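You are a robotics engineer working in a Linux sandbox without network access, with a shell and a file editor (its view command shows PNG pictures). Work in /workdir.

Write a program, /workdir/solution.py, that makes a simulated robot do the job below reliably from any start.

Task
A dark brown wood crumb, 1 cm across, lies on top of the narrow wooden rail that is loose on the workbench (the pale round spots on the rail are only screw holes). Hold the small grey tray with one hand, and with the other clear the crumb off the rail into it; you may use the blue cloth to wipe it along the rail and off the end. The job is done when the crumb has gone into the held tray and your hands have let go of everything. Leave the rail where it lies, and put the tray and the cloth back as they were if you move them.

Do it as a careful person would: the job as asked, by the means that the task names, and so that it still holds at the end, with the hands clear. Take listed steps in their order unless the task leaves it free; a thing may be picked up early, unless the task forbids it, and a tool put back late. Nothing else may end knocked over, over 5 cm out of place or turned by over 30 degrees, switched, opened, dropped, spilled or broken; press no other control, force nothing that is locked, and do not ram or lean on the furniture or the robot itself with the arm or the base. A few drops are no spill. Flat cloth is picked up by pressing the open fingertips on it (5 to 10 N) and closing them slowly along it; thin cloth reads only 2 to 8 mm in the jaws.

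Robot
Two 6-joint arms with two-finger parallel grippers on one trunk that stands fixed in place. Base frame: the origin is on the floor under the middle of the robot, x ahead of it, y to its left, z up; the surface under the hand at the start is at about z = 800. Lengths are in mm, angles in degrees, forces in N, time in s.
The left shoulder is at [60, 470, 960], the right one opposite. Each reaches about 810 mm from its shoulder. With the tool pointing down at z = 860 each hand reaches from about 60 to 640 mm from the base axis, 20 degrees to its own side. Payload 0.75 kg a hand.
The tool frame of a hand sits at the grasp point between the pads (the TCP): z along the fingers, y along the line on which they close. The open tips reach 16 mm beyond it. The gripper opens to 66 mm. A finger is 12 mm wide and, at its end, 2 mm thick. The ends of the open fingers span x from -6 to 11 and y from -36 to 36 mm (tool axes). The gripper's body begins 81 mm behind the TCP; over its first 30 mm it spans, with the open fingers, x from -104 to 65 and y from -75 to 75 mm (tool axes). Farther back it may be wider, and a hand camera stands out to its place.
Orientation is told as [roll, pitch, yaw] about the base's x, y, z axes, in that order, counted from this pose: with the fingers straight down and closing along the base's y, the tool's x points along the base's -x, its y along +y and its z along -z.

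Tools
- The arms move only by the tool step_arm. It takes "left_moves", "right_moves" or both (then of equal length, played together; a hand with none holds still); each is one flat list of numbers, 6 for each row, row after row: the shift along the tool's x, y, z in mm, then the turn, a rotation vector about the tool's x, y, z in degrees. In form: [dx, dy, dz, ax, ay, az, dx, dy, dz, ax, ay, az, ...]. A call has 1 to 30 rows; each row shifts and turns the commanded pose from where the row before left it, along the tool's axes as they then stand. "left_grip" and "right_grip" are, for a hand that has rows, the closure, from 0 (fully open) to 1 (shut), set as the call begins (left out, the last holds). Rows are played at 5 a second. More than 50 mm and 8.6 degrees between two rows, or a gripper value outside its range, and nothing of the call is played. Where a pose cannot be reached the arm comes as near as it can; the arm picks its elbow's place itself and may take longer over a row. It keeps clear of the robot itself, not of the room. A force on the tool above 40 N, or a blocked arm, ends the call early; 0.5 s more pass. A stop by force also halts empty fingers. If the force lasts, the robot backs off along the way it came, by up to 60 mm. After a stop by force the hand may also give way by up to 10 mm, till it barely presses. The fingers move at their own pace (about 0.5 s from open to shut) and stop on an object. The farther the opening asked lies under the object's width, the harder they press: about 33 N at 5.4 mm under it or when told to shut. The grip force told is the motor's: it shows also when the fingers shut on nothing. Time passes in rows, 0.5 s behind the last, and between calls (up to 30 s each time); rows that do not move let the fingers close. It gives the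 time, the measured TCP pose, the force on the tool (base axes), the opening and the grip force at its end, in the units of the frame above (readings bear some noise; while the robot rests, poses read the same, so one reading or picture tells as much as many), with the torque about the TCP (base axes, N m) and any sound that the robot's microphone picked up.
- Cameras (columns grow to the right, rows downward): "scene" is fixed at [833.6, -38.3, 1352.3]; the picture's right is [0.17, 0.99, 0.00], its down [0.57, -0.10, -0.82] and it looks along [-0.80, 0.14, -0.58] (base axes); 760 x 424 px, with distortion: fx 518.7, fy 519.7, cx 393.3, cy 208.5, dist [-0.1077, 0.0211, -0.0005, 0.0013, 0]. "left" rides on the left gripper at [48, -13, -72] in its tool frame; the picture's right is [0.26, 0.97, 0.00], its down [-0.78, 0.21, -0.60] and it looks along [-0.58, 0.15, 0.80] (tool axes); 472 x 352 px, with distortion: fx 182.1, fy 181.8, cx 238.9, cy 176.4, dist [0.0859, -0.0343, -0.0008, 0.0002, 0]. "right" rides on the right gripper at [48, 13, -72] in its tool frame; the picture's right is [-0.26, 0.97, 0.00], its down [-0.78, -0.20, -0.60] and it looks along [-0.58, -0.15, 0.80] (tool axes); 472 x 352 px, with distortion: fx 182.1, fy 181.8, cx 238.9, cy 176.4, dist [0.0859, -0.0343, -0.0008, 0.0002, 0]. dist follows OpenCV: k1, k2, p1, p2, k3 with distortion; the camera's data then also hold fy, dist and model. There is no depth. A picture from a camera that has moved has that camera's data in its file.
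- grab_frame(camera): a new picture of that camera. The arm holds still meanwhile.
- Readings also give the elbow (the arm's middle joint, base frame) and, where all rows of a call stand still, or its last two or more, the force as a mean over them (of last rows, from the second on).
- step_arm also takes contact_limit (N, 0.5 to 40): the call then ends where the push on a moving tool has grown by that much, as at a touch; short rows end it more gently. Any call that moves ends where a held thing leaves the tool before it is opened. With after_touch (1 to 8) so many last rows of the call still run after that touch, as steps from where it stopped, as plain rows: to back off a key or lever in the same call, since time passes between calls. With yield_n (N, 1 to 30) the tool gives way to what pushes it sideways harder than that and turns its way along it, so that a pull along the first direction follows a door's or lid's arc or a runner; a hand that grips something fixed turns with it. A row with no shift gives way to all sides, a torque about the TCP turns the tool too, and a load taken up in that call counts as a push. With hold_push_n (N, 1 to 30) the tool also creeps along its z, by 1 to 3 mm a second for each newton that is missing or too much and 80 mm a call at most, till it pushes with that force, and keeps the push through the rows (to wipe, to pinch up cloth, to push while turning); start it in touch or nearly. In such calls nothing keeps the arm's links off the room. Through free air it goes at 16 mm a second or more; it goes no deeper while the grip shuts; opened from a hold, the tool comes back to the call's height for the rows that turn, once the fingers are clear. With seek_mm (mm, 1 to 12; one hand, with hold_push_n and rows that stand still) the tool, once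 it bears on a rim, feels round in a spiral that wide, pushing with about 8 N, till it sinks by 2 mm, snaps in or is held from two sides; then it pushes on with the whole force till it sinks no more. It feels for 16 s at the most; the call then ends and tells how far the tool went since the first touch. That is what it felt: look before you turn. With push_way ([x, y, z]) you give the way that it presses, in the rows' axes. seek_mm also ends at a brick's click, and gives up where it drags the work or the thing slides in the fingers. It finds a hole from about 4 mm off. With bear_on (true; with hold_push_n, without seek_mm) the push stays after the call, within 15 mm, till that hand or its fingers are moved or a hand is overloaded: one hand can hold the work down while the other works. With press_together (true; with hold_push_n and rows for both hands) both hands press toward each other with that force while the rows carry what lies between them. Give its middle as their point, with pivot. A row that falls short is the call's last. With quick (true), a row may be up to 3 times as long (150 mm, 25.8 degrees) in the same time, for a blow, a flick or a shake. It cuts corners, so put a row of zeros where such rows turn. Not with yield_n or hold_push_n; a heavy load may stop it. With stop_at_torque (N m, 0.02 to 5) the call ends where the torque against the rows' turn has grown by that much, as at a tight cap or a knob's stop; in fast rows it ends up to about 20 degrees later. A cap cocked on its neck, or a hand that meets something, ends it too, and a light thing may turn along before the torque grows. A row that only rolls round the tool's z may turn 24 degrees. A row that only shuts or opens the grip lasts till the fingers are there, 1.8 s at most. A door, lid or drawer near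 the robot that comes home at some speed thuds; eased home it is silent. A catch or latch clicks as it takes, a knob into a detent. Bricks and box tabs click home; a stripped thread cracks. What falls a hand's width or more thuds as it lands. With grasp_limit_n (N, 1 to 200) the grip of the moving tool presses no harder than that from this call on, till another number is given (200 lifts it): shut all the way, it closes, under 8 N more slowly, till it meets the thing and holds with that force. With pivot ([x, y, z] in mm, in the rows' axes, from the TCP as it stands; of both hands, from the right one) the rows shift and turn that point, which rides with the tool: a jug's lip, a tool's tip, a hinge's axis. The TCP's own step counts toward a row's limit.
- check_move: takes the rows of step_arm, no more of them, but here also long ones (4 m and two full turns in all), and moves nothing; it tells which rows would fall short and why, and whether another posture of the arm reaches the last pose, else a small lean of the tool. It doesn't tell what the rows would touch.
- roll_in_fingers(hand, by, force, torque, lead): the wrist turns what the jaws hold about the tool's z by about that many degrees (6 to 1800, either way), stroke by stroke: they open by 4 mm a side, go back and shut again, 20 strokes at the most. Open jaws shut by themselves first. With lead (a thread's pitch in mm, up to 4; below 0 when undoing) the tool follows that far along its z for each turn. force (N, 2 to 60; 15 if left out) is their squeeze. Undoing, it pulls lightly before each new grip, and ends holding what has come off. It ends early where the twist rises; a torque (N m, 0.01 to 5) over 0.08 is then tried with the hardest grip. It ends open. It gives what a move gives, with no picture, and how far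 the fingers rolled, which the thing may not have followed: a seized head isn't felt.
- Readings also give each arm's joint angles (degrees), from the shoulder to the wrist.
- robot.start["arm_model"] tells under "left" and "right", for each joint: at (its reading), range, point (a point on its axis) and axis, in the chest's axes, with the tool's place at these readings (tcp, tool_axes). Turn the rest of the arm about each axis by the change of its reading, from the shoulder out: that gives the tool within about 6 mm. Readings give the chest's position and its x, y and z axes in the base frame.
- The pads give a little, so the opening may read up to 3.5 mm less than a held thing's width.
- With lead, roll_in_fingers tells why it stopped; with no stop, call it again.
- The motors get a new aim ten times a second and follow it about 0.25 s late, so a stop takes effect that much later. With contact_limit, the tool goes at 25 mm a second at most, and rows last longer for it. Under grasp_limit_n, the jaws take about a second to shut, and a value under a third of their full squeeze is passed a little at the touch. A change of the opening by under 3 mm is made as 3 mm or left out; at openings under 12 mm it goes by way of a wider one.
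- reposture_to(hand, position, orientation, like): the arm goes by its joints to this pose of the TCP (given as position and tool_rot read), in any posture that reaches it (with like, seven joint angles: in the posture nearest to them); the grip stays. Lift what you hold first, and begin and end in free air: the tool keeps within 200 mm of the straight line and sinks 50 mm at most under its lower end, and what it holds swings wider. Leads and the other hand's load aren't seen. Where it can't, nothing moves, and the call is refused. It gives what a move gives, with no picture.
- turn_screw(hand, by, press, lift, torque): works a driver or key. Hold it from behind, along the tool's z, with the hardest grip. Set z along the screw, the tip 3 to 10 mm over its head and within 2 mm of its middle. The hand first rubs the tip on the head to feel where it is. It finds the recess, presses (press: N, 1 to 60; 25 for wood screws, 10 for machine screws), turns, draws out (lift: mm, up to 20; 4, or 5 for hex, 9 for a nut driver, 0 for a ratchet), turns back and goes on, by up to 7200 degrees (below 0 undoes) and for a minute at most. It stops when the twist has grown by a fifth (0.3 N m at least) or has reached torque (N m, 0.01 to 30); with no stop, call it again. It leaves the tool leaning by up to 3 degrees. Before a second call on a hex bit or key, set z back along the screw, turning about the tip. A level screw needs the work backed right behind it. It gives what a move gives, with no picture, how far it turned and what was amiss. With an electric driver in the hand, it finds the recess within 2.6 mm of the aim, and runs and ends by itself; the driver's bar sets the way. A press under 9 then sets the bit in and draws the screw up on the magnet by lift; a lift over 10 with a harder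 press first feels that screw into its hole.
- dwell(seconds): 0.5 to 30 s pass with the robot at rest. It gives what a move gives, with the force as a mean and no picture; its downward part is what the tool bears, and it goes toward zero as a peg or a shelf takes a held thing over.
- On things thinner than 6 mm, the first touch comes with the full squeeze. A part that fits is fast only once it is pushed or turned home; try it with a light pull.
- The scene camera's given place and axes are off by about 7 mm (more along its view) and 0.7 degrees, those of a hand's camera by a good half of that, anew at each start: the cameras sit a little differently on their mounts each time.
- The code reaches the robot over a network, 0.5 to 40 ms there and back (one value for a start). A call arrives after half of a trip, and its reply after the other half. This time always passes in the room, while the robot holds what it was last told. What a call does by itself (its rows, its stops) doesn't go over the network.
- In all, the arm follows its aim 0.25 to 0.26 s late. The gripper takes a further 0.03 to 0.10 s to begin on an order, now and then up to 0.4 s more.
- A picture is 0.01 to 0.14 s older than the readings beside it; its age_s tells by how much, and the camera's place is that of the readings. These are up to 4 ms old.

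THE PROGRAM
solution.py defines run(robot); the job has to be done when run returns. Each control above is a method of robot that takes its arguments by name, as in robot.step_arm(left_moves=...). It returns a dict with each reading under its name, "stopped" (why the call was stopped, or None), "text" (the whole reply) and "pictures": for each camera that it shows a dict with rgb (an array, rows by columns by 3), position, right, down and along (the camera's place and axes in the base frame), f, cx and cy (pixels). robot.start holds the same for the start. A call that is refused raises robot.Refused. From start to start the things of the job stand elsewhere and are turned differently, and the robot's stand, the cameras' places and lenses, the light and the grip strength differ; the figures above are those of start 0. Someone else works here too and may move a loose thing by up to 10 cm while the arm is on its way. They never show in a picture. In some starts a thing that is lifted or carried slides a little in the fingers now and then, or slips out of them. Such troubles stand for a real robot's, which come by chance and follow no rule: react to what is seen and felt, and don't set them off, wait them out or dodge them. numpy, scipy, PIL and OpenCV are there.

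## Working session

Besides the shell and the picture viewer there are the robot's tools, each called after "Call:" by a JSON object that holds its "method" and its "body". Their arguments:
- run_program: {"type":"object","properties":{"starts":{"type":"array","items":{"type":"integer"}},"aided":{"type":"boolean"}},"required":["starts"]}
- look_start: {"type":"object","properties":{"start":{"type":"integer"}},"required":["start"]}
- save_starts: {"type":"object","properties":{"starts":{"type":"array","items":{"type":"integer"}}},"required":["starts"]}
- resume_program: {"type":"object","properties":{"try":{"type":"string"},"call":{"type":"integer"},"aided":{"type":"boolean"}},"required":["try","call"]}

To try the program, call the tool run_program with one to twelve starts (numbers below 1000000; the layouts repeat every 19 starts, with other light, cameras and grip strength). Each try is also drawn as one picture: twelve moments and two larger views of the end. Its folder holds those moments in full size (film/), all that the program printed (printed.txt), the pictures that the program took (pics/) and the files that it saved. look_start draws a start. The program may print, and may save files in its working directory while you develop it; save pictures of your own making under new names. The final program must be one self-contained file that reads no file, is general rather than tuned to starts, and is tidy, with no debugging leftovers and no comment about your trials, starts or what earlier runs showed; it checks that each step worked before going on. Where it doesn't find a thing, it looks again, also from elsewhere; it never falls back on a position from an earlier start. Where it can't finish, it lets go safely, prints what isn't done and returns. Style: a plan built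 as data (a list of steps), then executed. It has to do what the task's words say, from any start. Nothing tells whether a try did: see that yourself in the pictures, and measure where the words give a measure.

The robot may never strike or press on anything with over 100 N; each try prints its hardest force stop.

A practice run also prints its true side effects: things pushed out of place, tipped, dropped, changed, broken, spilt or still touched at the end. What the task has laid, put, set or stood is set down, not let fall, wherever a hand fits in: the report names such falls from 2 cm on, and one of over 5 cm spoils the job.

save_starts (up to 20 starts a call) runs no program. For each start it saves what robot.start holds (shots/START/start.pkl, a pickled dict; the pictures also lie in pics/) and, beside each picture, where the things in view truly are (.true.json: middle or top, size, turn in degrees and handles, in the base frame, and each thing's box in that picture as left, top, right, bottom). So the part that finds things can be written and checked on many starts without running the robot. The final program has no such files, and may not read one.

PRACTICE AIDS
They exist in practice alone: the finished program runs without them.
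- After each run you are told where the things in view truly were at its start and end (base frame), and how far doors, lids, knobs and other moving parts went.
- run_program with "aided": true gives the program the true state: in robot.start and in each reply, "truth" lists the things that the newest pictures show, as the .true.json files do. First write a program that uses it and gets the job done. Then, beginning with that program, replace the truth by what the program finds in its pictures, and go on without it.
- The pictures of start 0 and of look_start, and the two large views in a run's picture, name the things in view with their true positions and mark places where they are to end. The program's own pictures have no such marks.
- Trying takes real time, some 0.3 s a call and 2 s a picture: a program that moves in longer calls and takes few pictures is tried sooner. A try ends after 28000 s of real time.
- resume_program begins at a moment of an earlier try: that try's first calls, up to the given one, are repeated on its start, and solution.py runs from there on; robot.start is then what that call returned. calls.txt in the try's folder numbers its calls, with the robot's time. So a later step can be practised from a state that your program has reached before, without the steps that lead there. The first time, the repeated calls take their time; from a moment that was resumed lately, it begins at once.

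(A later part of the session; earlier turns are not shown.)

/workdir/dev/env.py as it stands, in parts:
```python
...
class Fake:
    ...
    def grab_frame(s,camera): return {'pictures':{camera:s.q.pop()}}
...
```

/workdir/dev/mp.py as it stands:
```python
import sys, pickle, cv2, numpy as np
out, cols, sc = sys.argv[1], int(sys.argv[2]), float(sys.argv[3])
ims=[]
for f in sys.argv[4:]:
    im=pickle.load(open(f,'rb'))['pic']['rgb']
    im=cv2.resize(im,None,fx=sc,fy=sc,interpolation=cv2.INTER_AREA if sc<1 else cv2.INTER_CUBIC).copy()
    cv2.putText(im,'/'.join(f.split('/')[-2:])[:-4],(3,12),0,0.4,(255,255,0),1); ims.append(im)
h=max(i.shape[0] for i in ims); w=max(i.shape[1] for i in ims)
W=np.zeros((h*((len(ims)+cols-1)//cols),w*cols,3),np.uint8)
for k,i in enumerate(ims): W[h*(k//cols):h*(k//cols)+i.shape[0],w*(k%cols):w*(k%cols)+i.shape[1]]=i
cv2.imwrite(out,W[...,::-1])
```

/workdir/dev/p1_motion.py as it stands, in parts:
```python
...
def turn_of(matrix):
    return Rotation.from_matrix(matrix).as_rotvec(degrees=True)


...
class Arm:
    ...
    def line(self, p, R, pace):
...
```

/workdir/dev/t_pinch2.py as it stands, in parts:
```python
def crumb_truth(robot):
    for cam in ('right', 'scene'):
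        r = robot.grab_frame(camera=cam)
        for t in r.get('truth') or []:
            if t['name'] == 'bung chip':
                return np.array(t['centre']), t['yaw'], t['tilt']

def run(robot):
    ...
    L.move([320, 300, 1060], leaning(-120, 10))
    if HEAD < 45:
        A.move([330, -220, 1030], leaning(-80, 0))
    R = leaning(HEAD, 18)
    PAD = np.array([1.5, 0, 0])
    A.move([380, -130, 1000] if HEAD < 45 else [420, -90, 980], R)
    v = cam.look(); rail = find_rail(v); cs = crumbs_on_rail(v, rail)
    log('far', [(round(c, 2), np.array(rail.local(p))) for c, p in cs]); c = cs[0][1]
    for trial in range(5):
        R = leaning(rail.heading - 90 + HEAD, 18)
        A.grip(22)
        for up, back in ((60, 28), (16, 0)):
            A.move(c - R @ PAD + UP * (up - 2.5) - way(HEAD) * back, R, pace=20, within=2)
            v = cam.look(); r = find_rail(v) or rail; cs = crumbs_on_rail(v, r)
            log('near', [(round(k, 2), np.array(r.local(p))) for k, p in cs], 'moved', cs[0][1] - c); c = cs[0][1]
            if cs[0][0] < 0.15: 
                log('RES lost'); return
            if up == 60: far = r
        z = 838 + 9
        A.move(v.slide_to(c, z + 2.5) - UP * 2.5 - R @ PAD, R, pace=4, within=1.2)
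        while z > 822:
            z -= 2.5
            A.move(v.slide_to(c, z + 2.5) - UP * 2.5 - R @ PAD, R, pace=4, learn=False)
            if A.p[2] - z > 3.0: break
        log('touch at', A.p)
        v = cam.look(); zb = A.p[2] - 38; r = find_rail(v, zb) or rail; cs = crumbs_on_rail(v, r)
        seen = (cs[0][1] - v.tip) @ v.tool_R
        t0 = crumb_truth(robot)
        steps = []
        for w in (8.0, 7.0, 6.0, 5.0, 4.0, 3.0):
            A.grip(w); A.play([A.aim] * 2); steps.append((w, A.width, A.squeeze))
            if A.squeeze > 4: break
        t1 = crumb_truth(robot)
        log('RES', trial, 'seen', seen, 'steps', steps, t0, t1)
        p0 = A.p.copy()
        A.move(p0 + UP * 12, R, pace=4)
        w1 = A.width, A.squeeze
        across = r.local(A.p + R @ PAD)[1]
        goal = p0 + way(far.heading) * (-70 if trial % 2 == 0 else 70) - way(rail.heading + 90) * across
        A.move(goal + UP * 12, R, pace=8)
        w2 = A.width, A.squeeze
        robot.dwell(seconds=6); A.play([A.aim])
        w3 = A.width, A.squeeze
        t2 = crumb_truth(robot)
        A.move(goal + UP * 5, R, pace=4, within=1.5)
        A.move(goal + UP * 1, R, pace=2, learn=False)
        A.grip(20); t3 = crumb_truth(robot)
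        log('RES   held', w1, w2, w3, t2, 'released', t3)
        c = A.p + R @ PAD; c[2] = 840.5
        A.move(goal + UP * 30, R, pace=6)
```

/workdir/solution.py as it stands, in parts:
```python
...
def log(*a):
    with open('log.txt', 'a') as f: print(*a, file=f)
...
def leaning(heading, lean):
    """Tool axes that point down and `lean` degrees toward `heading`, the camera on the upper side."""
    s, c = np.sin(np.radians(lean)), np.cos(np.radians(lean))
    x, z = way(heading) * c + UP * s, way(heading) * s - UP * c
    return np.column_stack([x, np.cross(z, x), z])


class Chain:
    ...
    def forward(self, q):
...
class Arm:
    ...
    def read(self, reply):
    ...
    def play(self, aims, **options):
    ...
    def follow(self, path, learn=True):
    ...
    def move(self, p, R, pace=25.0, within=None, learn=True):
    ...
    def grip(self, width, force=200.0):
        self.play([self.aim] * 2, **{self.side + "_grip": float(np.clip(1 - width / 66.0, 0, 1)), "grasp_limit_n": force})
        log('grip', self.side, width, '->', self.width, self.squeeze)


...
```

```bash
cd /workdir; for s in 3 4 6; do echo == $s; grep -E '^RES|STOP' runs/006_start$s/log.txt | sed 's/array//g; s/np.float64//g'| cut -c1-260; done
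```

```text
== 3
RES 0 seen [ 2.7  1.2 -2. ] steps [(8.0, 8.5, 4.5)] (([470., -30., 840.]), 90.0, 0) (([469., -28., 844.]), 86.0, 31)
STOP right stopped in row 4 (right hand): the held thing left the tool; the commanded pose is now the measured one
RES   held (8.1, 4.0) (8.1, 4.4) (8.1, 4.2) (([467., -98., 857.]), 86.0, 32) released (([467., -91., 840.]), -3.0, 95)
RES 1 seen [ 2.6  1.  -2.1] steps [(8.0, 7.4, 0.0), (7.0, 7.4, 0.0), (6.0, 7.0, 0.0), (5.0, 5.2, 1.2), (4.0, 4.1, 32.1)] (([468., -91., 840.]), -1.0, 96) (([465., -88., 841.]), 7.0, 12)
RES   held (4.1, 32.4) (4.1, 32.5) (4.1, 31.9) (([467., -18., 853.]), 6.0, 12) released (([469., -16., 840.]), 6.0, 0)
RES 2 seen [ 3.   1.5 -1.5] steps [(8.0, 7.0, 0.0), (7.0, 7.0, 0.1), (6.0, 7.0, 0.0), (5.0, 5.2, 1.4), (4.0, 4.1, 32.0)] (([469., -16., 840.]), 6.0, 0) (([469., -13., 841.]), 6.0, 5)
RES   held (4.1, 32.0) (4.1, 32.3) (4.1, 32.1) (([465., -83., 854.]), 6.0, 6) released (([464., -83., 840.]), 6.0, 0)
RES 3 seen [ 3.7  2.4 -1.8] steps [(8.0, 9.2, 1.5), (7.0, 7.0, 1.4), (6.0, 7.0, 1.7), (5.0, 7.0, 1.5), (4.0, 5.2, 4.2)] (([464., -83., 840.]), 6.0, 0) (([464., -78., 841.]), 8.0, 4)
RES   held (4.8, 3.2) (4.8, 3.2) (4.8, 2.8) (([473.,  -7., 853.]), 5.0, 6) released (([473.,  -9., 840.]), 5.0, 0)
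RES 4 seen [  9.8 -21.1   0.7] steps [(8.0, 7.0, 0.1), (7.0, 7.0, 0.1), (6.0, 6.7, 0.1), (5.0, 5.2, 1.6), (4.0, 4.1, 32.0)] (([473.,  -9., 840.]), 5.0, 0) (([473.,  -6., 841.]), 6.0, 5)
RES   held (4.1, 31.7) (3.7, 32.2) (3.7, 32.0) (([464., -75., 854.]), 6.0, 6) released (([463., -76., 840.]), 6.0, 0)
== 4
RES 0 seen [ 2.   1.  -2.8] steps [(8.0, 7.6, 0.1), (7.0, 7.6, 0.0), (6.0, 5.3, 0.2), (5.0, 5.3, 0.5), (4.0, 5.3, 0.6), (3.0, 2.6, 0.2)] (([420., -30., 840.]), 90.0, 0) None
RES   held (3.0, 0.1) (3.0, 0.0) (3.0, 0.0) None released None
RES lost
== 6
RES 0 seen [ 2.1 -2.9 -2.3] steps [(8.0, 8.1, 1.0), (7.0, 7.8, 3.4), (6.0, 7.0, 24.6)] (([470., -30., 840.]), 90.0, 0) (([469., -30., 840.]), 95.0, 0)
RES   held (7.0, 24.3) (7.0, 24.7) (7.0, 24.5) (([ 470., -101.,  853.]), 96.0, 1) released (([470., -97., 840.]), 96.0, 0)
RES 1 seen [ 2.4 -1.2 -2. ] steps [(8.0, 8.9, 0.8), (7.0, 12.9, 0.1), (6.0, 7.0, 23.6)] (([470., -97., 840.]), 96.0, 0) (([469., -98., 841.]), 96.0, 1)
RES   held (7.0, 24.2) (7.0, 23.6) (7.0, 23.4) (([468., -28., 854.]), 95.0, 1) released (([468., -28., 840.]), 94.0, 0)
RES 2 seen [ 1.9  1.1 -2.1] steps [(8.0, 7.8, 2.3), (7.0, 7.8, 2.9), (6.0, 7.0, 23.8)] (([468., -27., 840.]), 94.0, 0) (([467., -24., 841.]), 93.0, 1)
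RES   held (6.7, 24.2) (6.7, 24.0) (6.7, 24.3) (([471., -95., 853.]), 93.0, 2) released (([470., -94., 840.]), 93.0, 0)
STOP right stopped in row 2 (right hand): the held thing left the tool; the commanded pose is now the measured one
RES 3 seen [ 2.7 -2.6 -2. ] steps [(8.0, 8.9, 0.0), (7.0, 7.8, 3.5), (6.0, 7.0, 24.6)] (([470., -94., 840.]), 93.0, 0) (([470., -94., 841.]), 92.0, 2)
RES   held (6.7, 24.4) (6.7, 24.8) (6.7, 24.1) (([471., -24., 855.]), 92.0, 2) released (([470., -24., 840.]), 91.0, 0)
RES 4 seen [ 1.9  0.2 -2.3] steps [(8.0, 8.9, 5.1)] (([470., -24., 840.]), 91.0, 0) (([470., -23., 842.]), 91.0, 26)
RES   held (8.9, 5.0) (8.9, 5.0) (8.9, 5.0) (([469., -92., 855.]), 91.0, 25) released (([467., -88., 840.]), 89.0, 0)
```

```bash
cd /workdir
python3 - <<'E'
s=open('/workdir/dev/t_pinch2.py').read()
s=s.replace("for trial in range(5):","for trial in range(7):").replace("A.grip(22)","A.grip(19)")
s=s.replace("""        log('touch at', A.p)
""","""        A.sense = np.zeros(6); A.follow([A.q], learn=False); pt = A.p.copy()
        log('touch at', A.p)
""")
s=s.replace("""        for w in (8.0, 7.0, 6.0, 5.0, 4.0, 3.0):
            A.grip(w); A.play([A.aim] * 2); steps.append((w, A.width, A.squeeze))
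            if A.squeeze > 4: break
""","""        A.grip(0, 5); A.play([A.aim] * 3); steps = (A.width, A.squeeze, A.p - pt)
""")
s=s.replace("robot.dwell(seconds=6)","robot.dwell(seconds=3)")
s=s.replace("for cam in ('right', 'scene'):","for cam in ('right',):")
open('/workdir/dev/t_pinch2.py','w').write(s)
E
(cat dev/p[0-3]*.py; echo "HEAD = 90"; cat dev/t_pinch2.py) > solution.py
```

```text
(no output)
```

Call:
{"method": "run_program", "body": {"starts": [3,4,6], "aided": true}}

```text
start 3: the program ran to its end; ended at 39 s after 34 calls; force stops 0; side effects: none; picture: runs/007_start3/film.png
truly, at the start (base frame, mm): screw tray middle [345.0, 69.0, 816.0], turned 6.0 degrees; bung chip middle [470.0, -30.0, 840.0], turned 90.0 degrees; aft toe rail middle [470.0, -300.0, 819.0], turned 90.0 degrees; microfibre cloth middle [499.0, 401.0, 803.0], its own corners [[686.0, 256.0, 804.0], [643.0, 577.0, 803.0], [323.0, 540.0, 804.0], [365.0, 220.0, 803.0]], 100% lying open; spare pack release button middle [523.0, -390.0, 825.0], slid to -0.0 (shut 0.0, open 4.0); flat pry bar middle [675.0, -131.0, 812.0], turned 90.0 degrees; battery pack middle [580.0, -390.0, 822.0], turned 180.0 degrees; toe rail screw middle [738.0, 293.0, 807.0], turned 90.0 degrees; toe rail screw middle [738.0, 62.0, 807.0], turned 90.0 degrees
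truly, at the end (base frame, mm): screw tray middle [345.0, 69.0, 816.0], turned 6.0 degrees; bung chip middle [470.0, -30.0, 840.0], turned 90.0 degrees; aft toe rail middle [470.0, -300.0, 819.0], turned 90.0 degrees; flat pry bar middle [675.0, -131.0, 812.0], turned 90.0 degrees; spare pack release button middle [523.0, -390.0, 825.0], slid to -0.0 (shut 0.0, open 4.0); battery pack middle [580.0, -390.0, 822.0], turned 180.0 degrees; microfibre cloth middle [499.0, 401.0, 803.0], its own corners [[686.0, 256.0, 804.0], [643.0, 577.0, 803.0], [323.0, 540.0, 804.0], [365.0, 220.0, 803.0]], 100% lying open; toe rail screw middle [738.0, 62.0, 807.0], turned 90.0 degrees; forward toe rail middle [738.0, -352.0, 819.0], turned 90.0 degrees; long screwdriver middle [795.0, 19.0, 813.0], turned -92.0 degrees; rubber mallet middle [845.0, -390.0, 825.0], turned 93.0 degrees; battery charger middle [610.0, -535.0, 824.0], turned 90.0 degrees
truly, parts that move: spare pack release button slides from 0 (shut) to 4 (open) mm: -0 at the start, -0 to -0 on the way, -0 at the end

start 4: the program ran to its end; ended at 70 s after 67 calls; force stops 0; side effects: none; picture: runs/007_start4/film.png
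truly, at the start (base frame, mm): screw tray middle [286.0, 102.0, 816.0], turned 39.0 degrees; bung chip middle [420.0, -30.0, 840.0], turned 90.0 degrees; aft toe rail middle [420.0, -300.0, 819.0], turned 90.0 degrees; flat pry bar middle [625.0, -131.0, 812.0], turned 90.0 degrees; spare pack release button middle [473.0, -390.0, 825.0], slid to -0.0 (shut 0.0, open 4.0); microfibre cloth middle [449.0, 401.0, 803.0], its own corners [[636.0, 256.0, 804.0], [593.0, 577.0, 803.0], [272.0, 540.0, 804.0], [315.0, 220.0, 803.0]], 100% lying open; toe rail screw middle [688.0, 62.0, 807.0], turned 90.0 degrees; battery pack middle [530.0, -390.0, 822.0], turned -180.0 degrees
truly, at the end (base frame, mm): screw tray middle [286.0, 102.0, 816.0], turned 39.0 degrees; bung chip middle [445.0, -31.0, 802.0], turned 94.0 degrees; flat pry bar middle [625.0, -131.0, 812.0], turned 90.0 degrees; aft toe rail middle [420.0, -300.0, 819.0], turned 90.0 degrees; toe rail screw middle [688.0, 62.0, 807.0], turned 90.0 degrees; spare pack release button middle [473.0, -390.0, 825.0], slid to -0.0 (shut 0.0, open 4.0); microfibre cloth middle [449.0, 401.0, 803.0], its own corners [[636.0, 256.0, 804.0], [593.0, 577.0, 803.0], [272.0, 540.0, 804.0], [315.0, 220.0, 803.0]], 100% lying open; battery pack middle [530.0, -390.0, 822.0], turned -180.0 degrees; long screwdriver middle [745.0, 19.0, 813.0], turned -92.0 degrees; forward toe rail middle [688.0, -352.0, 819.0], turned 90.0 degrees; rubber mallet middle [795.0, -390.0, 825.0], turned 93.0 degrees
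truly, parts that move: spare pack release button slides from 0 (shut) to 4 (open) mm: -0 at the start, -0 to -0 on the way, -0 at the end

start 6: the program ran to its end; ended at 13 s after 8 calls; force stops 0; side effects: none; picture: runs/007_start6/film.png
truly, at the start (base frame, mm): screw tray middle [567.0, 106.0, 816.0], turned -83.0 degrees; bung chip middle [470.0, -30.0, 840.0], turned 90.0 degrees; aft toe rail middle [470.0, -300.0, 819.0], turned 90.0 degrees; microfibre cloth middle [499.0, 401.0, 803.0], its own corners [[686.0, 256.0, 804.0], [643.0, 577.0, 803.0], [323.0, 540.0, 804.0], [365.0, 220.0, 803.0]], 100% lying open; flat pry bar middle [675.0, -131.0, 812.0], turned 90.0 degrees; spare pack release button middle [523.0, -390.0, 825.0], slid to -0.0 (shut 0.0, open 4.0); battery pack middle [580.0, -390.0, 822.0], turned 180.0 degrees
truly, at the end (base frame, mm): screw tray middle [567.0, 106.0, 816.0], turned -83.0 degrees; bung chip middle [465.0, -120.0, 840.0], turned -73.0 degrees; flat pry bar middle [675.0, -131.0, 812.0], turned 90.0 degrees; aft toe rail middle [470.0, -300.0, 819.0], turned 90.0 degrees; toe rail screw middle [738.0, 62.0, 807.0], turned 90.0 degrees; spare pack release button middle [523.0, -390.0, 825.0], slid to -0.0 (shut 0.0, open 4.0); battery pack middle [580.0, -390.0, 822.0], turned 180.0 degrees; microfibre cloth middle [499.0, 401.0, 803.0], its own corners [[686.0, 256.0, 804.0], [643.0, 577.0, 803.0], [323.0, 540.0, 804.0], [365.0, 220.0, 803.0]], 100% lying open; long screwdriver middle [795.0, 19.0, 813.0], turned -92.0 degrees; forward toe rail middle [738.0, -352.0, 819.0], turned 90.0 degrees; rubber mallet middle [845.0, -390.0, 825.0], turned 93.0 degrees
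truly, parts that move: spare pack release button slides from 0 (shut) to 4 (open) mm: -0 at the start, -0 to -0 on the way, -0 at the end
```

```bash
cd /workdir; for s in 3 4 6; do echo == $s; grep -E '^RES|STOP' runs/007_start$s/log.txt | sed 's/array//g; s/np.float64//g; s/[()]//g; s/  */ /g'| cut -c1-200; done
```

```text
== 3
RES 0 seen [ 0.2 -1.5 -2.6] steps 0.0, 0.0, [0.2, 0.1, 0.2] [470., -30., 840.], 90.0, 0 [470., -30., 840.], 90.0, 0
RES held 0.0, 0.1 0.0, 0.1 0.0, 0.0 [470., -30., 840.], 90.0, 0 released [470., -30., 840.], 90.0, 0
RES lost
== 4
RES 0 seen [-0.6 -3. -3.3] steps 4.6, 7.2, [1. , 0.6, 0.6] [420., -30., 840.], 90.0, 0 [421., -30., 841.], 88.0, 5
RES held 4.6, 7.8 4.6, 7.5 4.6, 7.6 [415., -98., 853.], 88.0, 4 released [414., -99., 840.], 87.0, 0
RES 1 seen [-0.6 -1.6 -3.2] steps 4.6, 7.4, [1.6, 0.8, 0.7] [414., -99., 840.], 87.0, 0 [417., -98., 842.], 90.0, 6
RES held 4.6, 8.0 4.6, 7.1 4.6, 7.2 [431., -32., 856.], 89.0, 6 released None
RES lost
== 6
RES lost
```

```bash
cd /workdir; head -22 runs/007_start3/log.txt | cut -c1-200; echo; cat runs/007_start6/log.txt | cut -c1-200;  python3 dev/mp.py /tmp/a.png 4 0.9 runs/007_start3/v00[1-4]*.pkl runs/007_start4/v00[34]*.pkl runs/007_start6/v00[12]*.pkl
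```

```text
move left [ 320.  300. 1060.] err [-0.3 -0.5 -0.6] rot [-0.4  0.1  0. ] q [26. -9. 98. 10. 92. 86.] off [ 0.1  0.  -0.1 -0.2  0.1  0.1] F [13.1, -6.5, 4.1]
move right [420. -90. 980.] err [-0.7  0.9 -0.1] rot [ 0.1  0.3 -0.1] q [ 41.  25.  70.  14.  74. 129.] off [-0.  -0.1  0.1 -0.1 -0.1 -0.1] F [0.4, 0.7, 6.2]
LOOK 1 right  ('screw', [345.0, 69.0, 816.0], 6.0, 0) ('bung ', [470.0, -30.0, 840.0], 90.0, 0)
far [(0.23, array([55., -1.])), (0.16, array([5.4, 5.9])), (0.08, array([91.5,  8.4])), (0.07, array([435. ,  -6.8]))]
grip right 19 -> 18.9 0.0
move right [466.8 -50.8 897.5] err [-0.5 -0.4  0.7] rot [-0.1 -0.3  0.1] q [ 41.  40.  59.  14.  69. 130.] off [-0.1  0.1 -0.1  0.   0.  -0.1] F [-15.5, -14.9, -1.0]
LOOK 2 right  ('screw', [345.0, 69.0, 816.0], 6.0, 0) ('bung ', [470.0, -30.0, 840.0], 90.0, 0)
near [(0.23, array([54.3, -1.5])), (0.12, array([90.3,  7.1])), (0.07, array([3.3, 5. ])), (0.05, array([80. ,  0.9]))] moved [ 1.5 -5.4  0. ]
move right [468.2 -28.2 853.5] err [0.6 1.  2.3] [-0.  -0.4 -0.9] rot [ 0.   0.  -0.1] q [ 43.  47.  56.  14.  65. 131.] off [-0.1  0.1  0.  -0.1 -0.   0.1] F [20.7, 18.5, -3.1]
LOOK 3 right  ('screw', [345.0, 69.0, 816.0], 6.0, 0) ('bung ', [470.0, -30.0, 840.0], 90.0, 0)
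near [(0.83, array([53.4, -1.2])), (0.16, array([ 42.7, -13.6])), (0.06, array([3.9, 5.1]))] moved [ 0.8 -3.4  0. ]
move right [470.2 -30.  846.5] err [-1.2 -1.1 -1.4] [ 1.1  0.2 -0.4] [0.1 0.  0.7] rot [ 0.   0.  -0.1] q [ 43.  47.  56.  14.  65. 130.] off [ 0.   0.1 -0.1 -0.2 -0.   0. ] F [19.1, 16.9, -5.0]
move right [469.9 -30.5 844. ] err [1.7 1.8 1.6] rot [ 0.3 -0.5  0.1] q [ 43.  47.  56.  14.  64. 130.] off [ 0.   0.1 -0.1 -0.2 -0.   0. ] F [-12.0, -10.9, 4.7]
move right [469.6 -30.9 841.5] err [2.4 1.7 4.6] rot [ 0.3 -0.4  0.1] q [ 42.  47.  56.  14.  64. 130.] off [ 0.   0.1 -0.1 -0.2 -0.   0. ] F [13.9, 12.7, -2.2]
touch at [473.  -27.7 850.4]
LOOK 4 right  ('screw', [345.0, 69.0, 816.0], 6.0, 0) ('bung ', [470.0, -30.0, 840.0], 90.0, 0)
grip right 0 -> 0.0 0.1
RES 0 seen [ 0.2 -1.5 -2.6] steps (0.0, 0.0, array([0.2, 0.1, 0.2])) (array([470., -30., 840.]), 90.0, 0) (array([470., -30., 840.]), 90.0, 0)
move right [473.2 -27.6 862.6] err [0.9 0.5 0. ] rot [ 0.   0.1 -0.2] q [ 42.  48.  52.  14.  68. 131.] off [ 0.  -0.1  0.3 -0.2 -0.2 -0.1] F [-19.1, -17.4, -1.9]
move right [466.6 -97.4 862.6] err [-0.3  0.8  0.9] rot [ 0.2 -0.   0.1] q [ 37.  36.  74.  16.  60. 123.] off [ 0.  -0.1  0.3 -0.3 -0.2  0. ] F [17.8, 14.0, -2.6]
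move right [466.6 -97.4 855.6] err [-0.7 -0.3  0.5] rot [ 0.2 -0.1  0.1] q [ 37.  36.  75.  16.  58. 122.] off [ 0.1  0.1  0.  -0.4 -0.   0.2] F [1.8, 2.4, 5.6]
move right [466.6 -97.4 851.6] err [ 0.7 -0.9  0.5] rot [-0.1 -0.2 -0.2] q [ 37.  37.  75.  16.  58. 122.] off [ 0.1  0.1  0.  -0.4 -0.   0.2] F [-11.6, -10.0, 2.7]

move left [ 320.  300. 1060.] err [ 0.2 -1.1 -1. ] rot [-0.2  0.  -0.5] q [26. -9. 98. 10. 92. 86.] off [-0.  -0.1 -0.1 -0.1  0.1  0.3] F [12.8, -7.6, 6.8]
move right [420. -90. 980.] err [-0.1  0.4  1.4] rot [0.4 0.2 0.2] q [ 41.  24.  70.  15.  74. 128.] off [ 0.1  0.   0.1 -0.3 -0.1  0.2] F [15.5, 13.3, 2.9]
LOOK 1 right  ('screw', [567.0, 106.0, 816.0], -83.0, 0) ('bung ', [470.0, -30.0, 840.0], 90.0, 0)
far [(0.27, array([43.8,  0.1])), (0.12, array([164.5, -11.8])), (0.11, array([124.1, -11.5])), (0.07, array([194.7,  10.1]))]
grip right 19 -> 19.2 0.2
move right [467.2 -45.6 897.5] err [ 0.1  0.7 -0.3] rot [-0.1 -0.3 -0.2] q [ 41.  42.  56.  14.  71. 127.] off [-0.   0.   0.  -0.1  0.1  0. ] F [-18.2, -16.1, -2.3]
LOOK 2 right  ('screw', [567.0, 106.0, 816.0], -83.0, 0) ('bung ', [468.0, -82.0, 842.0], -20.0, 82)
near [(0.29, array([96.8,  6. ])), (0.11, array([82.4, -1.6])), (0.07, array([ 63.7, -13.5])), (0.06, array([3.8, 5.7]))] moved [ -3.2 -52.    0. ]
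move right [464.  -69.6 853.5] err [-0.4  0.8  1. ] rot [ 0.3 -0.2  0. ] q [ 40.  40.  68.  16.  61. 122.] off [-0.   0.2 -0.2 -0.2  0.3  0.1] F [18.4, 15.6, -2.5]
LOOK 3 right  ('screw', [567.0, 106.0, 816.0], -83.0, 0) ('bung ', [465.0, -120.0, 840.0], -73.0, 180)
near [(0.12, array([ 3.8, -3.8])), (0.11, array([61.4, -5.3])), (0.09, array([75.3,  2.2])), (0.04, array([87.3,  8.1]))] moved [ 8.1 66.1  0. ]
RES lost
```

View /tmp/a.png

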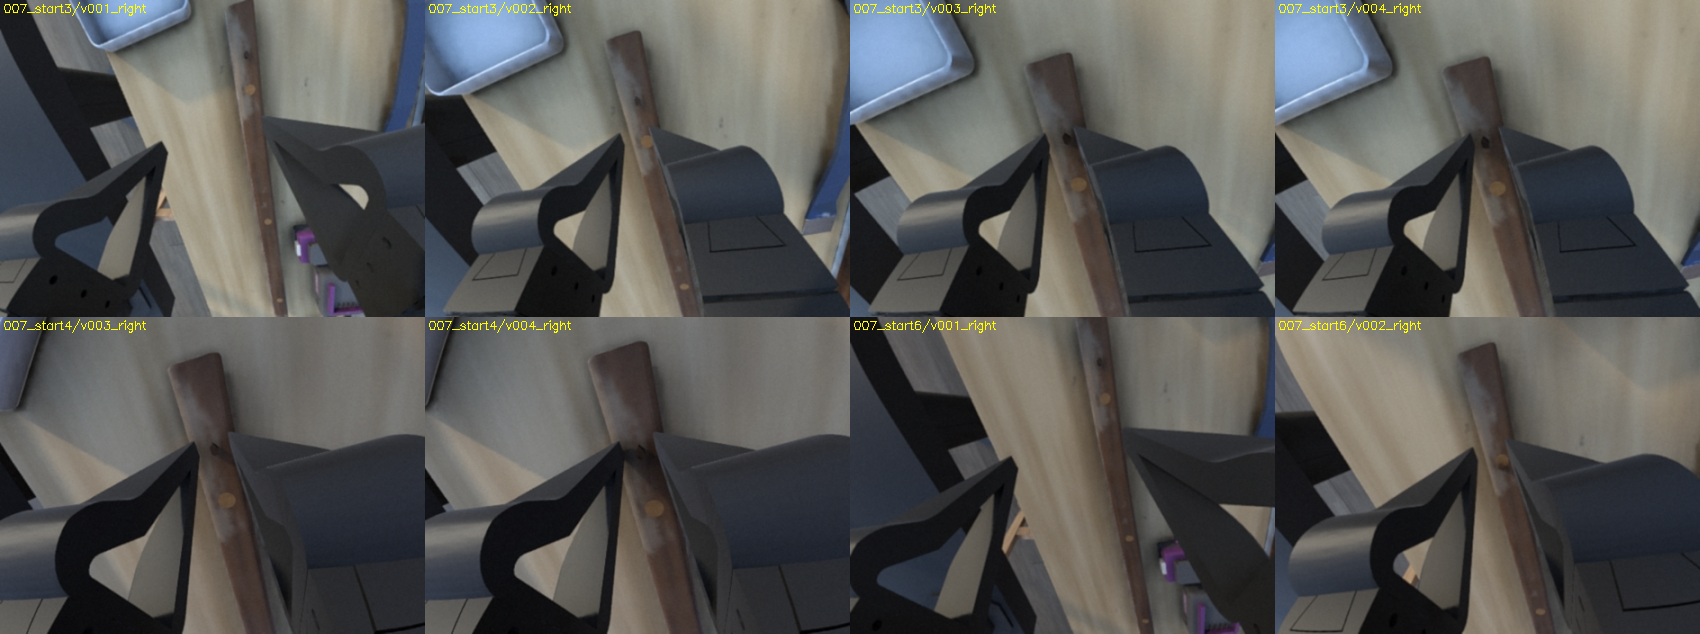

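```bash
cd /workdir
cat > dev/t_hyst.py <<'E'

def run(robot):
    L, A = Arm(robot, 'left'), Arm(robot, 'right')
    out = []
    for arm, p, R in ((A, [470, -30, 900], leaning(90, 18)), (A, [420, -110, 900], leaning(90, 18)), (L, [480, 200, 900], leaning(-90, 28))):
        arm.move(p, R)
        q0 = arm.q.copy()
        amp = np.array([0.6, 2.6, 1.2, 0.7, 0.8, 0.6])
        seq = np.r_[np.linspace(0, 1, 4), np.linspace(1, -1, 15), np.linspace(-1, 1, 15), 1, 1, 0, 0, 0]
        rec = []
        for s in seq:
            c = q0 + amp * s + [0, -0.6, 0, 0, 0, 0]
            arm.play([arm.chain.forward(c)[:2]])
            rec.append((c - q0, arm.q - q0))
        out.append(rec)
    pickle.dump(out, open('hyst.pkl', 'wb'))
E
(cat dev/p[0-3]*.py dev/t_hyst.py) > solution.py
```

```text
(no output)
```

Call:
{"method": "run_program", "body": {"starts": [3,7]}}

```text
start 3: the program ran to its end; ended at 97 s after 120 calls; force stops 0; side effects: none; picture: runs/008_start3/film.png
truly, at the start (base frame, mm): screw tray middle [345.0, 69.0, 816.0], turned 6.0 degrees; bung chip middle [470.0, -30.0, 840.0], turned 90.0 degrees; aft toe rail middle [470.0, -300.0, 819.0], turned 90.0 degrees; microfibre cloth middle [499.0, 401.0, 803.0], its own corners [[686.0, 256.0, 804.0], [643.0, 577.0, 803.0], [323.0, 540.0, 804.0], [365.0, 220.0, 803.0]], 100% lying open; spare pack release button middle [523.0, -390.0, 825.0], slid to -0.0 (shut 0.0, open 4.0); flat pry bar middle [675.0, -131.0, 812.0], turned 90.0 degrees; battery pack middle [580.0, -390.0, 822.0], turned 180.0 degrees; toe rail screw middle [738.0, 293.0, 807.0], turned 90.0 degrees; toe rail screw middle [738.0, 62.0, 807.0], turned 90.0 degrees
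truly, at the end (base frame, mm): screw tray middle [345.0, 69.0, 816.0], turned 6.0 degrees; bung chip middle [470.0, -30.0, 840.0], turned 90.0 degrees; aft toe rail middle [470.0, -300.0, 819.0], turned 90.0 degrees; microfibre cloth middle [499.0, 401.0, 803.0], its own corners [[686.0, 256.0, 804.0], [643.0, 577.0, 803.0], [323.0, 540.0, 804.0], [365.0, 220.0, 803.0]], 100% lying open; flat pry bar middle [675.0, -131.0, 812.0], turned 90.0 degrees; toe rail screw middle [738.0, 293.0, 807.0], turned 90.0 degrees; spare pack release button middle [523.0, -390.0, 825.0], slid to -0.0 (shut 0.0, open 4.0); toe rail screw middle [738.0, 62.0, 807.0], turned 90.0 degrees; battery pack middle [580.0, -390.0, 822.0], turned 180.0 degrees; long screwdriver middle [795.0, 19.0, 813.0], turned -92.0 degrees; sanding block middle [805.0, 310.0, 815.0], turned 92.0 degrees; forward toe rail middle [738.0, -352.0, 819.0], turned 90.0 degrees; toe rail screw middle [738.0, 523.0, 807.0], turned 90.0 degrees
truly, parts that move: spare pack release button slides from 0 (shut) to 4 (open) mm: -0 at the start, -0 to -0 on the way, -0 at the end

start 7: the program ran to its end; ended at 97 s after 120 calls; force stops 0; side effects: none; picture: runs/008_start7/film.png
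truly, at the start (base frame, mm): screw tray middle [381.0, 132.0, 816.0], turned -49.0 degrees; bung chip middle [420.0, -30.0, 840.0], turned 90.0 degrees; aft toe rail middle [420.0, -300.0, 819.0], turned 90.0 degrees; flat pry bar middle [625.0, -131.0, 812.0], turned 90.0 degrees; microfibre cloth middle [449.0, 401.0, 803.0], its own corners [[636.0, 256.0, 804.0], [593.0, 577.0, 803.0], [273.0, 540.0, 804.0], [315.0, 220.0, 803.0]], 100% lying open; toe rail screw middle [688.0, 62.0, 807.0], turned 90.0 degrees; battery pack middle [530.0, -390.0, 822.0], turned 180.0 degrees
truly, at the end (base frame, mm): screw tray middle [381.0, 132.0, 816.0], turned -49.0 degrees; bung chip middle [420.0, -30.0, 840.0], turned 90.0 degrees; aft toe rail middle [420.0, -300.0, 819.0], turned 90.0 degrees; microfibre cloth middle [449.0, 401.0, 803.0], its own corners [[636.0, 256.0, 804.0], [593.0, 577.0, 803.0], [273.0, 540.0, 804.0], [315.0, 220.0, 803.0]], 100% lying open; flat pry bar middle [625.0, -131.0, 812.0], turned 90.0 degrees; toe rail screw middle [688.0, 62.0, 807.0], turned 90.0 degrees; spare pack release button middle [473.0, -390.0, 825.0], slid to -0.0 (shut 0.0, open 4.0); long screwdriver middle [745.0, 19.0, 813.0], turned -92.0 degrees; sanding block middle [755.0, 310.0, 815.0], turned 92.0 degrees; battery pack middle [530.0, -390.0, 822.0], turned 180.0 degrees; forward toe rail middle [688.0, -352.0, 819.0], turned 90.0 degrees; toe rail screw middle [688.0, 523.0, 807.0], turned 90.0 degrees; sponge middle [760.0, 500.0, 816.0]; rubber mallet middle [795.0, -390.0, 825.0], turned 93.0 degrees
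truly, parts that move: spare pack release button slides from 0 (shut) to 4 (open) mm: -0 at the start, -0 to -0 on the way, -0 at the end
```

```bash
cd /workdir; python3 - <<'E'
import pickle,numpy as np,cv2,glob
W=np.full((3*260,6*260,3),255,np.uint8)
amp=np.array([0.6, 3.2, 1.2, 0.7, 0.8, 0.6])*1.2
for f,col in zip(sorted(glob.glob('runs/008_*/hyst.pkl')),((255,0,0),(0,0,255))):
    out=pickle.load(open(f,'rb'))
    for i,rec in enumerate(out):
        c=np.array([r[0] for r in rec]); m=np.array([r[1] for r in rec])
        for j in range(6):
            o=np.array([j*260+130,i*260+130]); P=(o+np.c_[c[:,j],-m[:,j]]/amp[j]*125).astype(np.int32)
            cv2.line(W,tuple((o+[-125,125]).tolist()),tuple((o+[125,-125]).tolist()),(200,200,200))
            cv2.polylines(W,[P],False,col,1,cv2.LINE_AA)
            for p in P: cv2.circle(W,tuple(p.tolist()),2,col,-1)
        d=c-m
        print(f[5:15],i,'down',d[15:19].mean(0).round(2),'up',d[30:34].mean(0).round(2))
cv2.imwrite('/tmp/a.png',W)
E
```

```text
008_start3 0 down [-0.07 -2.13  0.3  -0.07 -0.24 -0.04] up [ 0.19  0.4   0.53 -0.1  -0.22 -0.04]
008_start3 1 down [ 0.14 -1.46 -0.46 -0.56 -0.4   0.39] up [ 0.27  0.91  0.12 -0.18  0.1   0.15]
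008_start3 2 down [-0.01 -1.68 -0.45 -0.54 -0.33  0.32] up [ 0.15  0.71  0.09 -0.35  0.14  0.23]
008_start7 0 down [-0.06 -2.05 -0.03 -0.26 -0.3  -0.06] up [ 0.12  0.95 -0.07 -0.23  0.35  0.13]
008_start7 1 down [-0.08 -1.61 -0.34 -0.41 -0.45  0.14] up [ 0.19  0.98  0.32 -0.28 -0.1   0.45]
008_start7 2 down [-0.03 -2.05 -0.14 -0.46 -0.31  0.17] up [ 0.17  0.44  0.34 -0.44  0.    0.28]
```

View /tmp/a.png

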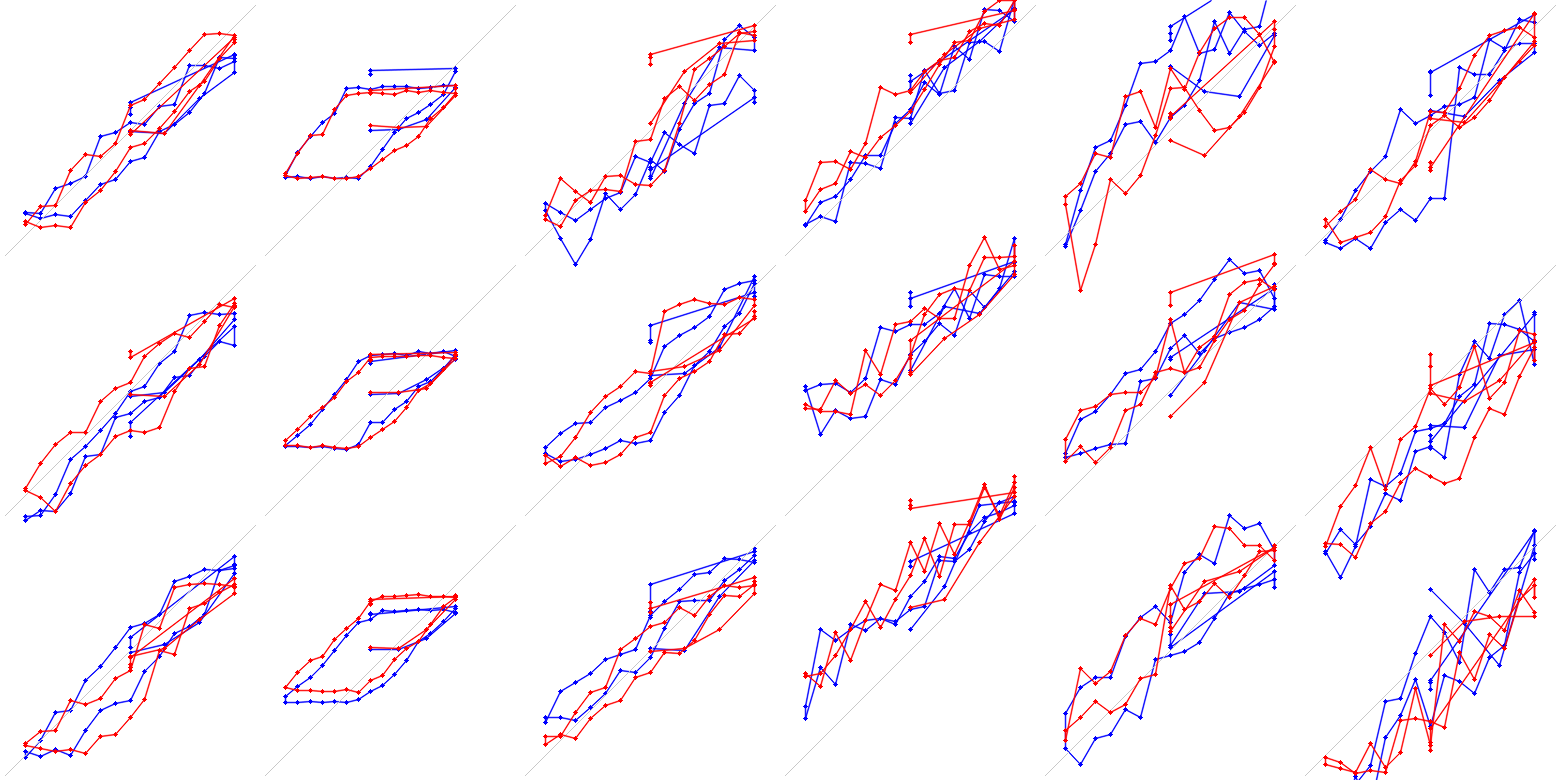

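```bash
cd /workdir; python3 - <<'E'
s=open('/workdir/dev/t_hyst.py').read()
s=s.replace("rec.append((c - q0, arm.q - q0))","""j = np.array(arm.reply[arm.side + '_joint angles'])[arm.chain.keep]
            pic = robot.grab_frame(camera=arm.side)['pictures'][arm.side] if len(out) == 0 else None
            if pic: pic.pop('rgb')
            rec.append((c - q0, arm.q - q0, j - q0, arm.p, arm.R, arm.chain.forward(j)[:2], arm.chain.forward(c)[:2], pic))""")
open('/workdir/dev/t_hyst.py','w').write(s)
E
(cat dev/p[0-3]*.py dev/t_hyst.py) > solution.py
```

```text
(no output)
```

Call:
{"method": "run_program", "body": {"starts": [3]}}

```text
start 3: the program ran to its end; ended at 98 s after 159 calls; force stops 0; side effects: none; picture: runs/009_start3/film.png
truly, at the start (base frame, mm): screw tray middle [345.0, 69.0, 816.0], turned 6.0 degrees; bung chip middle [470.0, -30.0, 840.0], turned 90.0 degrees; aft toe rail middle [470.0, -300.0, 819.0], turned 90.0 degrees; microfibre cloth middle [499.0, 401.0, 803.0], its own corners [[686.0, 256.0, 804.0], [643.0, 577.0, 803.0], [323.0, 540.0, 804.0], [365.0, 220.0, 803.0]], 100% lying open; spare pack release button middle [523.0, -390.0, 825.0], slid to -0.0 (shut 0.0, open 4.0); flat pry bar middle [675.0, -131.0, 812.0], turned 90.0 degrees; battery pack middle [580.0, -390.0, 822.0], turned 180.0 degrees; toe rail screw middle [738.0, 293.0, 807.0], turned 90.0 degrees; toe rail screw middle [738.0, 62.0, 807.0], turned 90.0 degrees
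truly, at the end (base frame, mm): screw tray middle [345.0, 69.0, 816.0], turned 6.0 degrees; bung chip middle [470.0, -30.0, 840.0], turned 90.0 degrees; aft toe rail middle [470.0, -300.0, 819.0], turned 90.0 degrees; microfibre cloth middle [499.0, 401.0, 803.0], its own corners [[686.0, 256.0, 804.0], [643.0, 577.0, 803.0], [323.0, 540.0, 804.0], [365.0, 220.0, 803.0]], 100% lying open; flat pry bar middle [675.0, -131.0, 812.0], turned 90.0 degrees; toe rail screw middle [738.0, 293.0, 807.0], turned 90.0 degrees; spare pack release button middle [523.0, -390.0, 825.0], slid to -0.0 (shut 0.0, open 4.0); toe rail screw middle [738.0, 62.0, 807.0], turned 90.0 degrees; battery pack middle [580.0, -390.0, 822.0], turned 180.0 degrees; long screwdriver middle [795.0, 19.0, 813.0], turned -92.0 degrees; sanding block middle [805.0, 310.0, 815.0], turned 92.0 degrees; forward toe rail middle [738.0, -352.0, 819.0], turned 90.0 degrees; toe rail screw middle [738.0, 523.0, 807.0], turned 90.0 degrees; sponge middle [810.0, 500.0, 816.0]
truly, parts that move: spare pack release button slides from 0 (shut) to 4 (open) mm: -0 at the start, -0 to -0 on the way, -0 at the end
```

```bash
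cd /workdir; python3 - <<'E'
exec(open('dev/env.py').read())
np.set_printoptions(precision=2)
W=np.full((3*260,6*260,3),255,np.uint8)
amp=np.array([0.6, 3.2, 1.2, 0.7, 0.8, 0.6])*1.3
out=pickle.load(open('runs/009_start3/hyst.pkl','rb'))
for i,rec in enumerate(out):
    c=np.array([r[0] for r in rec])
    for k,col in ((1,(255,0,0)),(2,(0,0,255))):
        m=np.array([r[k] for r in rec])
        for j in range(6):
            o=np.array([j*260+130,i*260+130]); P=(o+np.c_[c[:,j],-m[:,j]]/amp[j]*125).astype(np.int32)
            cv2.line(W,tuple((o+[-125,125]).tolist()),tuple((o+[125,-125]).tolist()),(200,200,200))
            cv2.polylines(W,[P],False,col,1,cv2.LINE_AA)
    d=c-m
    print(i,'down',d[15:19].mean(0).round(2),'up',d[30:34].mean(0).round(2))
    dp=np.array([r[3]-r[5][0] for r in rec]); dr=np.array([turn_of(r[4]@r[5][1].T) for r in rec])
    print(' pose-FK',dp.mean(0),dp.std(0),dr.mean(0),dr.std(0))
    if i==0:
        A=[Rotation.from_matrix(np.array([r[7][k] for k in ('right','down','along')])).as_matrix() for r in rec]
        for nm,get in (('read',lambda r:(r[3],r[4])),('fk',lambda r:r[5])):
            mp=np.array([get(r)[1].T@(np.array(r[7]['position'])-get(r)[0]) for r in rec]); mr=np.array([turn_of((a@get(r)[1])@(A[0]@get(rec[0])[1]).T) for a,r in zip(A,rec)])
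            print(' cam vs',nm,mp.mean(0),mp.std(0),mr.std(0))
cv2.imwrite('/tmp/a.png',W)
E
```

```text
0 down [-0.06 -2.18  0.21 -0.09 -0.35 -0.12] up [ 0.31  0.71  0.15 -0.12 -0.02  0.17]
 pose-FK [-0.03  0.06 -0.07] [0.21 0.23 0.4 ] [-0.    0.01 -0.  ] [0.05 0.05 0.05]
 cam vs read [ 48.01  12.41 -87.52] [0.18 0.15 0.23] [0.04 0.03 0.03]
 cam vs fk [ 48.04  12.39 -87.42] [0.27 0.24 0.43] [0.05 0.05 0.03]
1 down [ 0.28 -1.42 -0.56 -0.45 -0.26  0.52] up [ 0.45  0.96 -0.18 -0.18  0.05  0.39]
 pose-FK [-0.01  0.18  0.  ] [0.23 0.24 0.26] [ 0.   -0.    0.03] [0.04 0.05 0.06]
2 down [-0.03 -1.77 -0.37 -0.57 -0.3   0.24] up [ 0.04  0.79  0.04 -0.24  0.33  0.16]
 pose-FK [ 0.05  0.17 -0.19] [0.24 0.29 0.35] [ 0. -0.  0.] [0.04 0.05 0.04]
```

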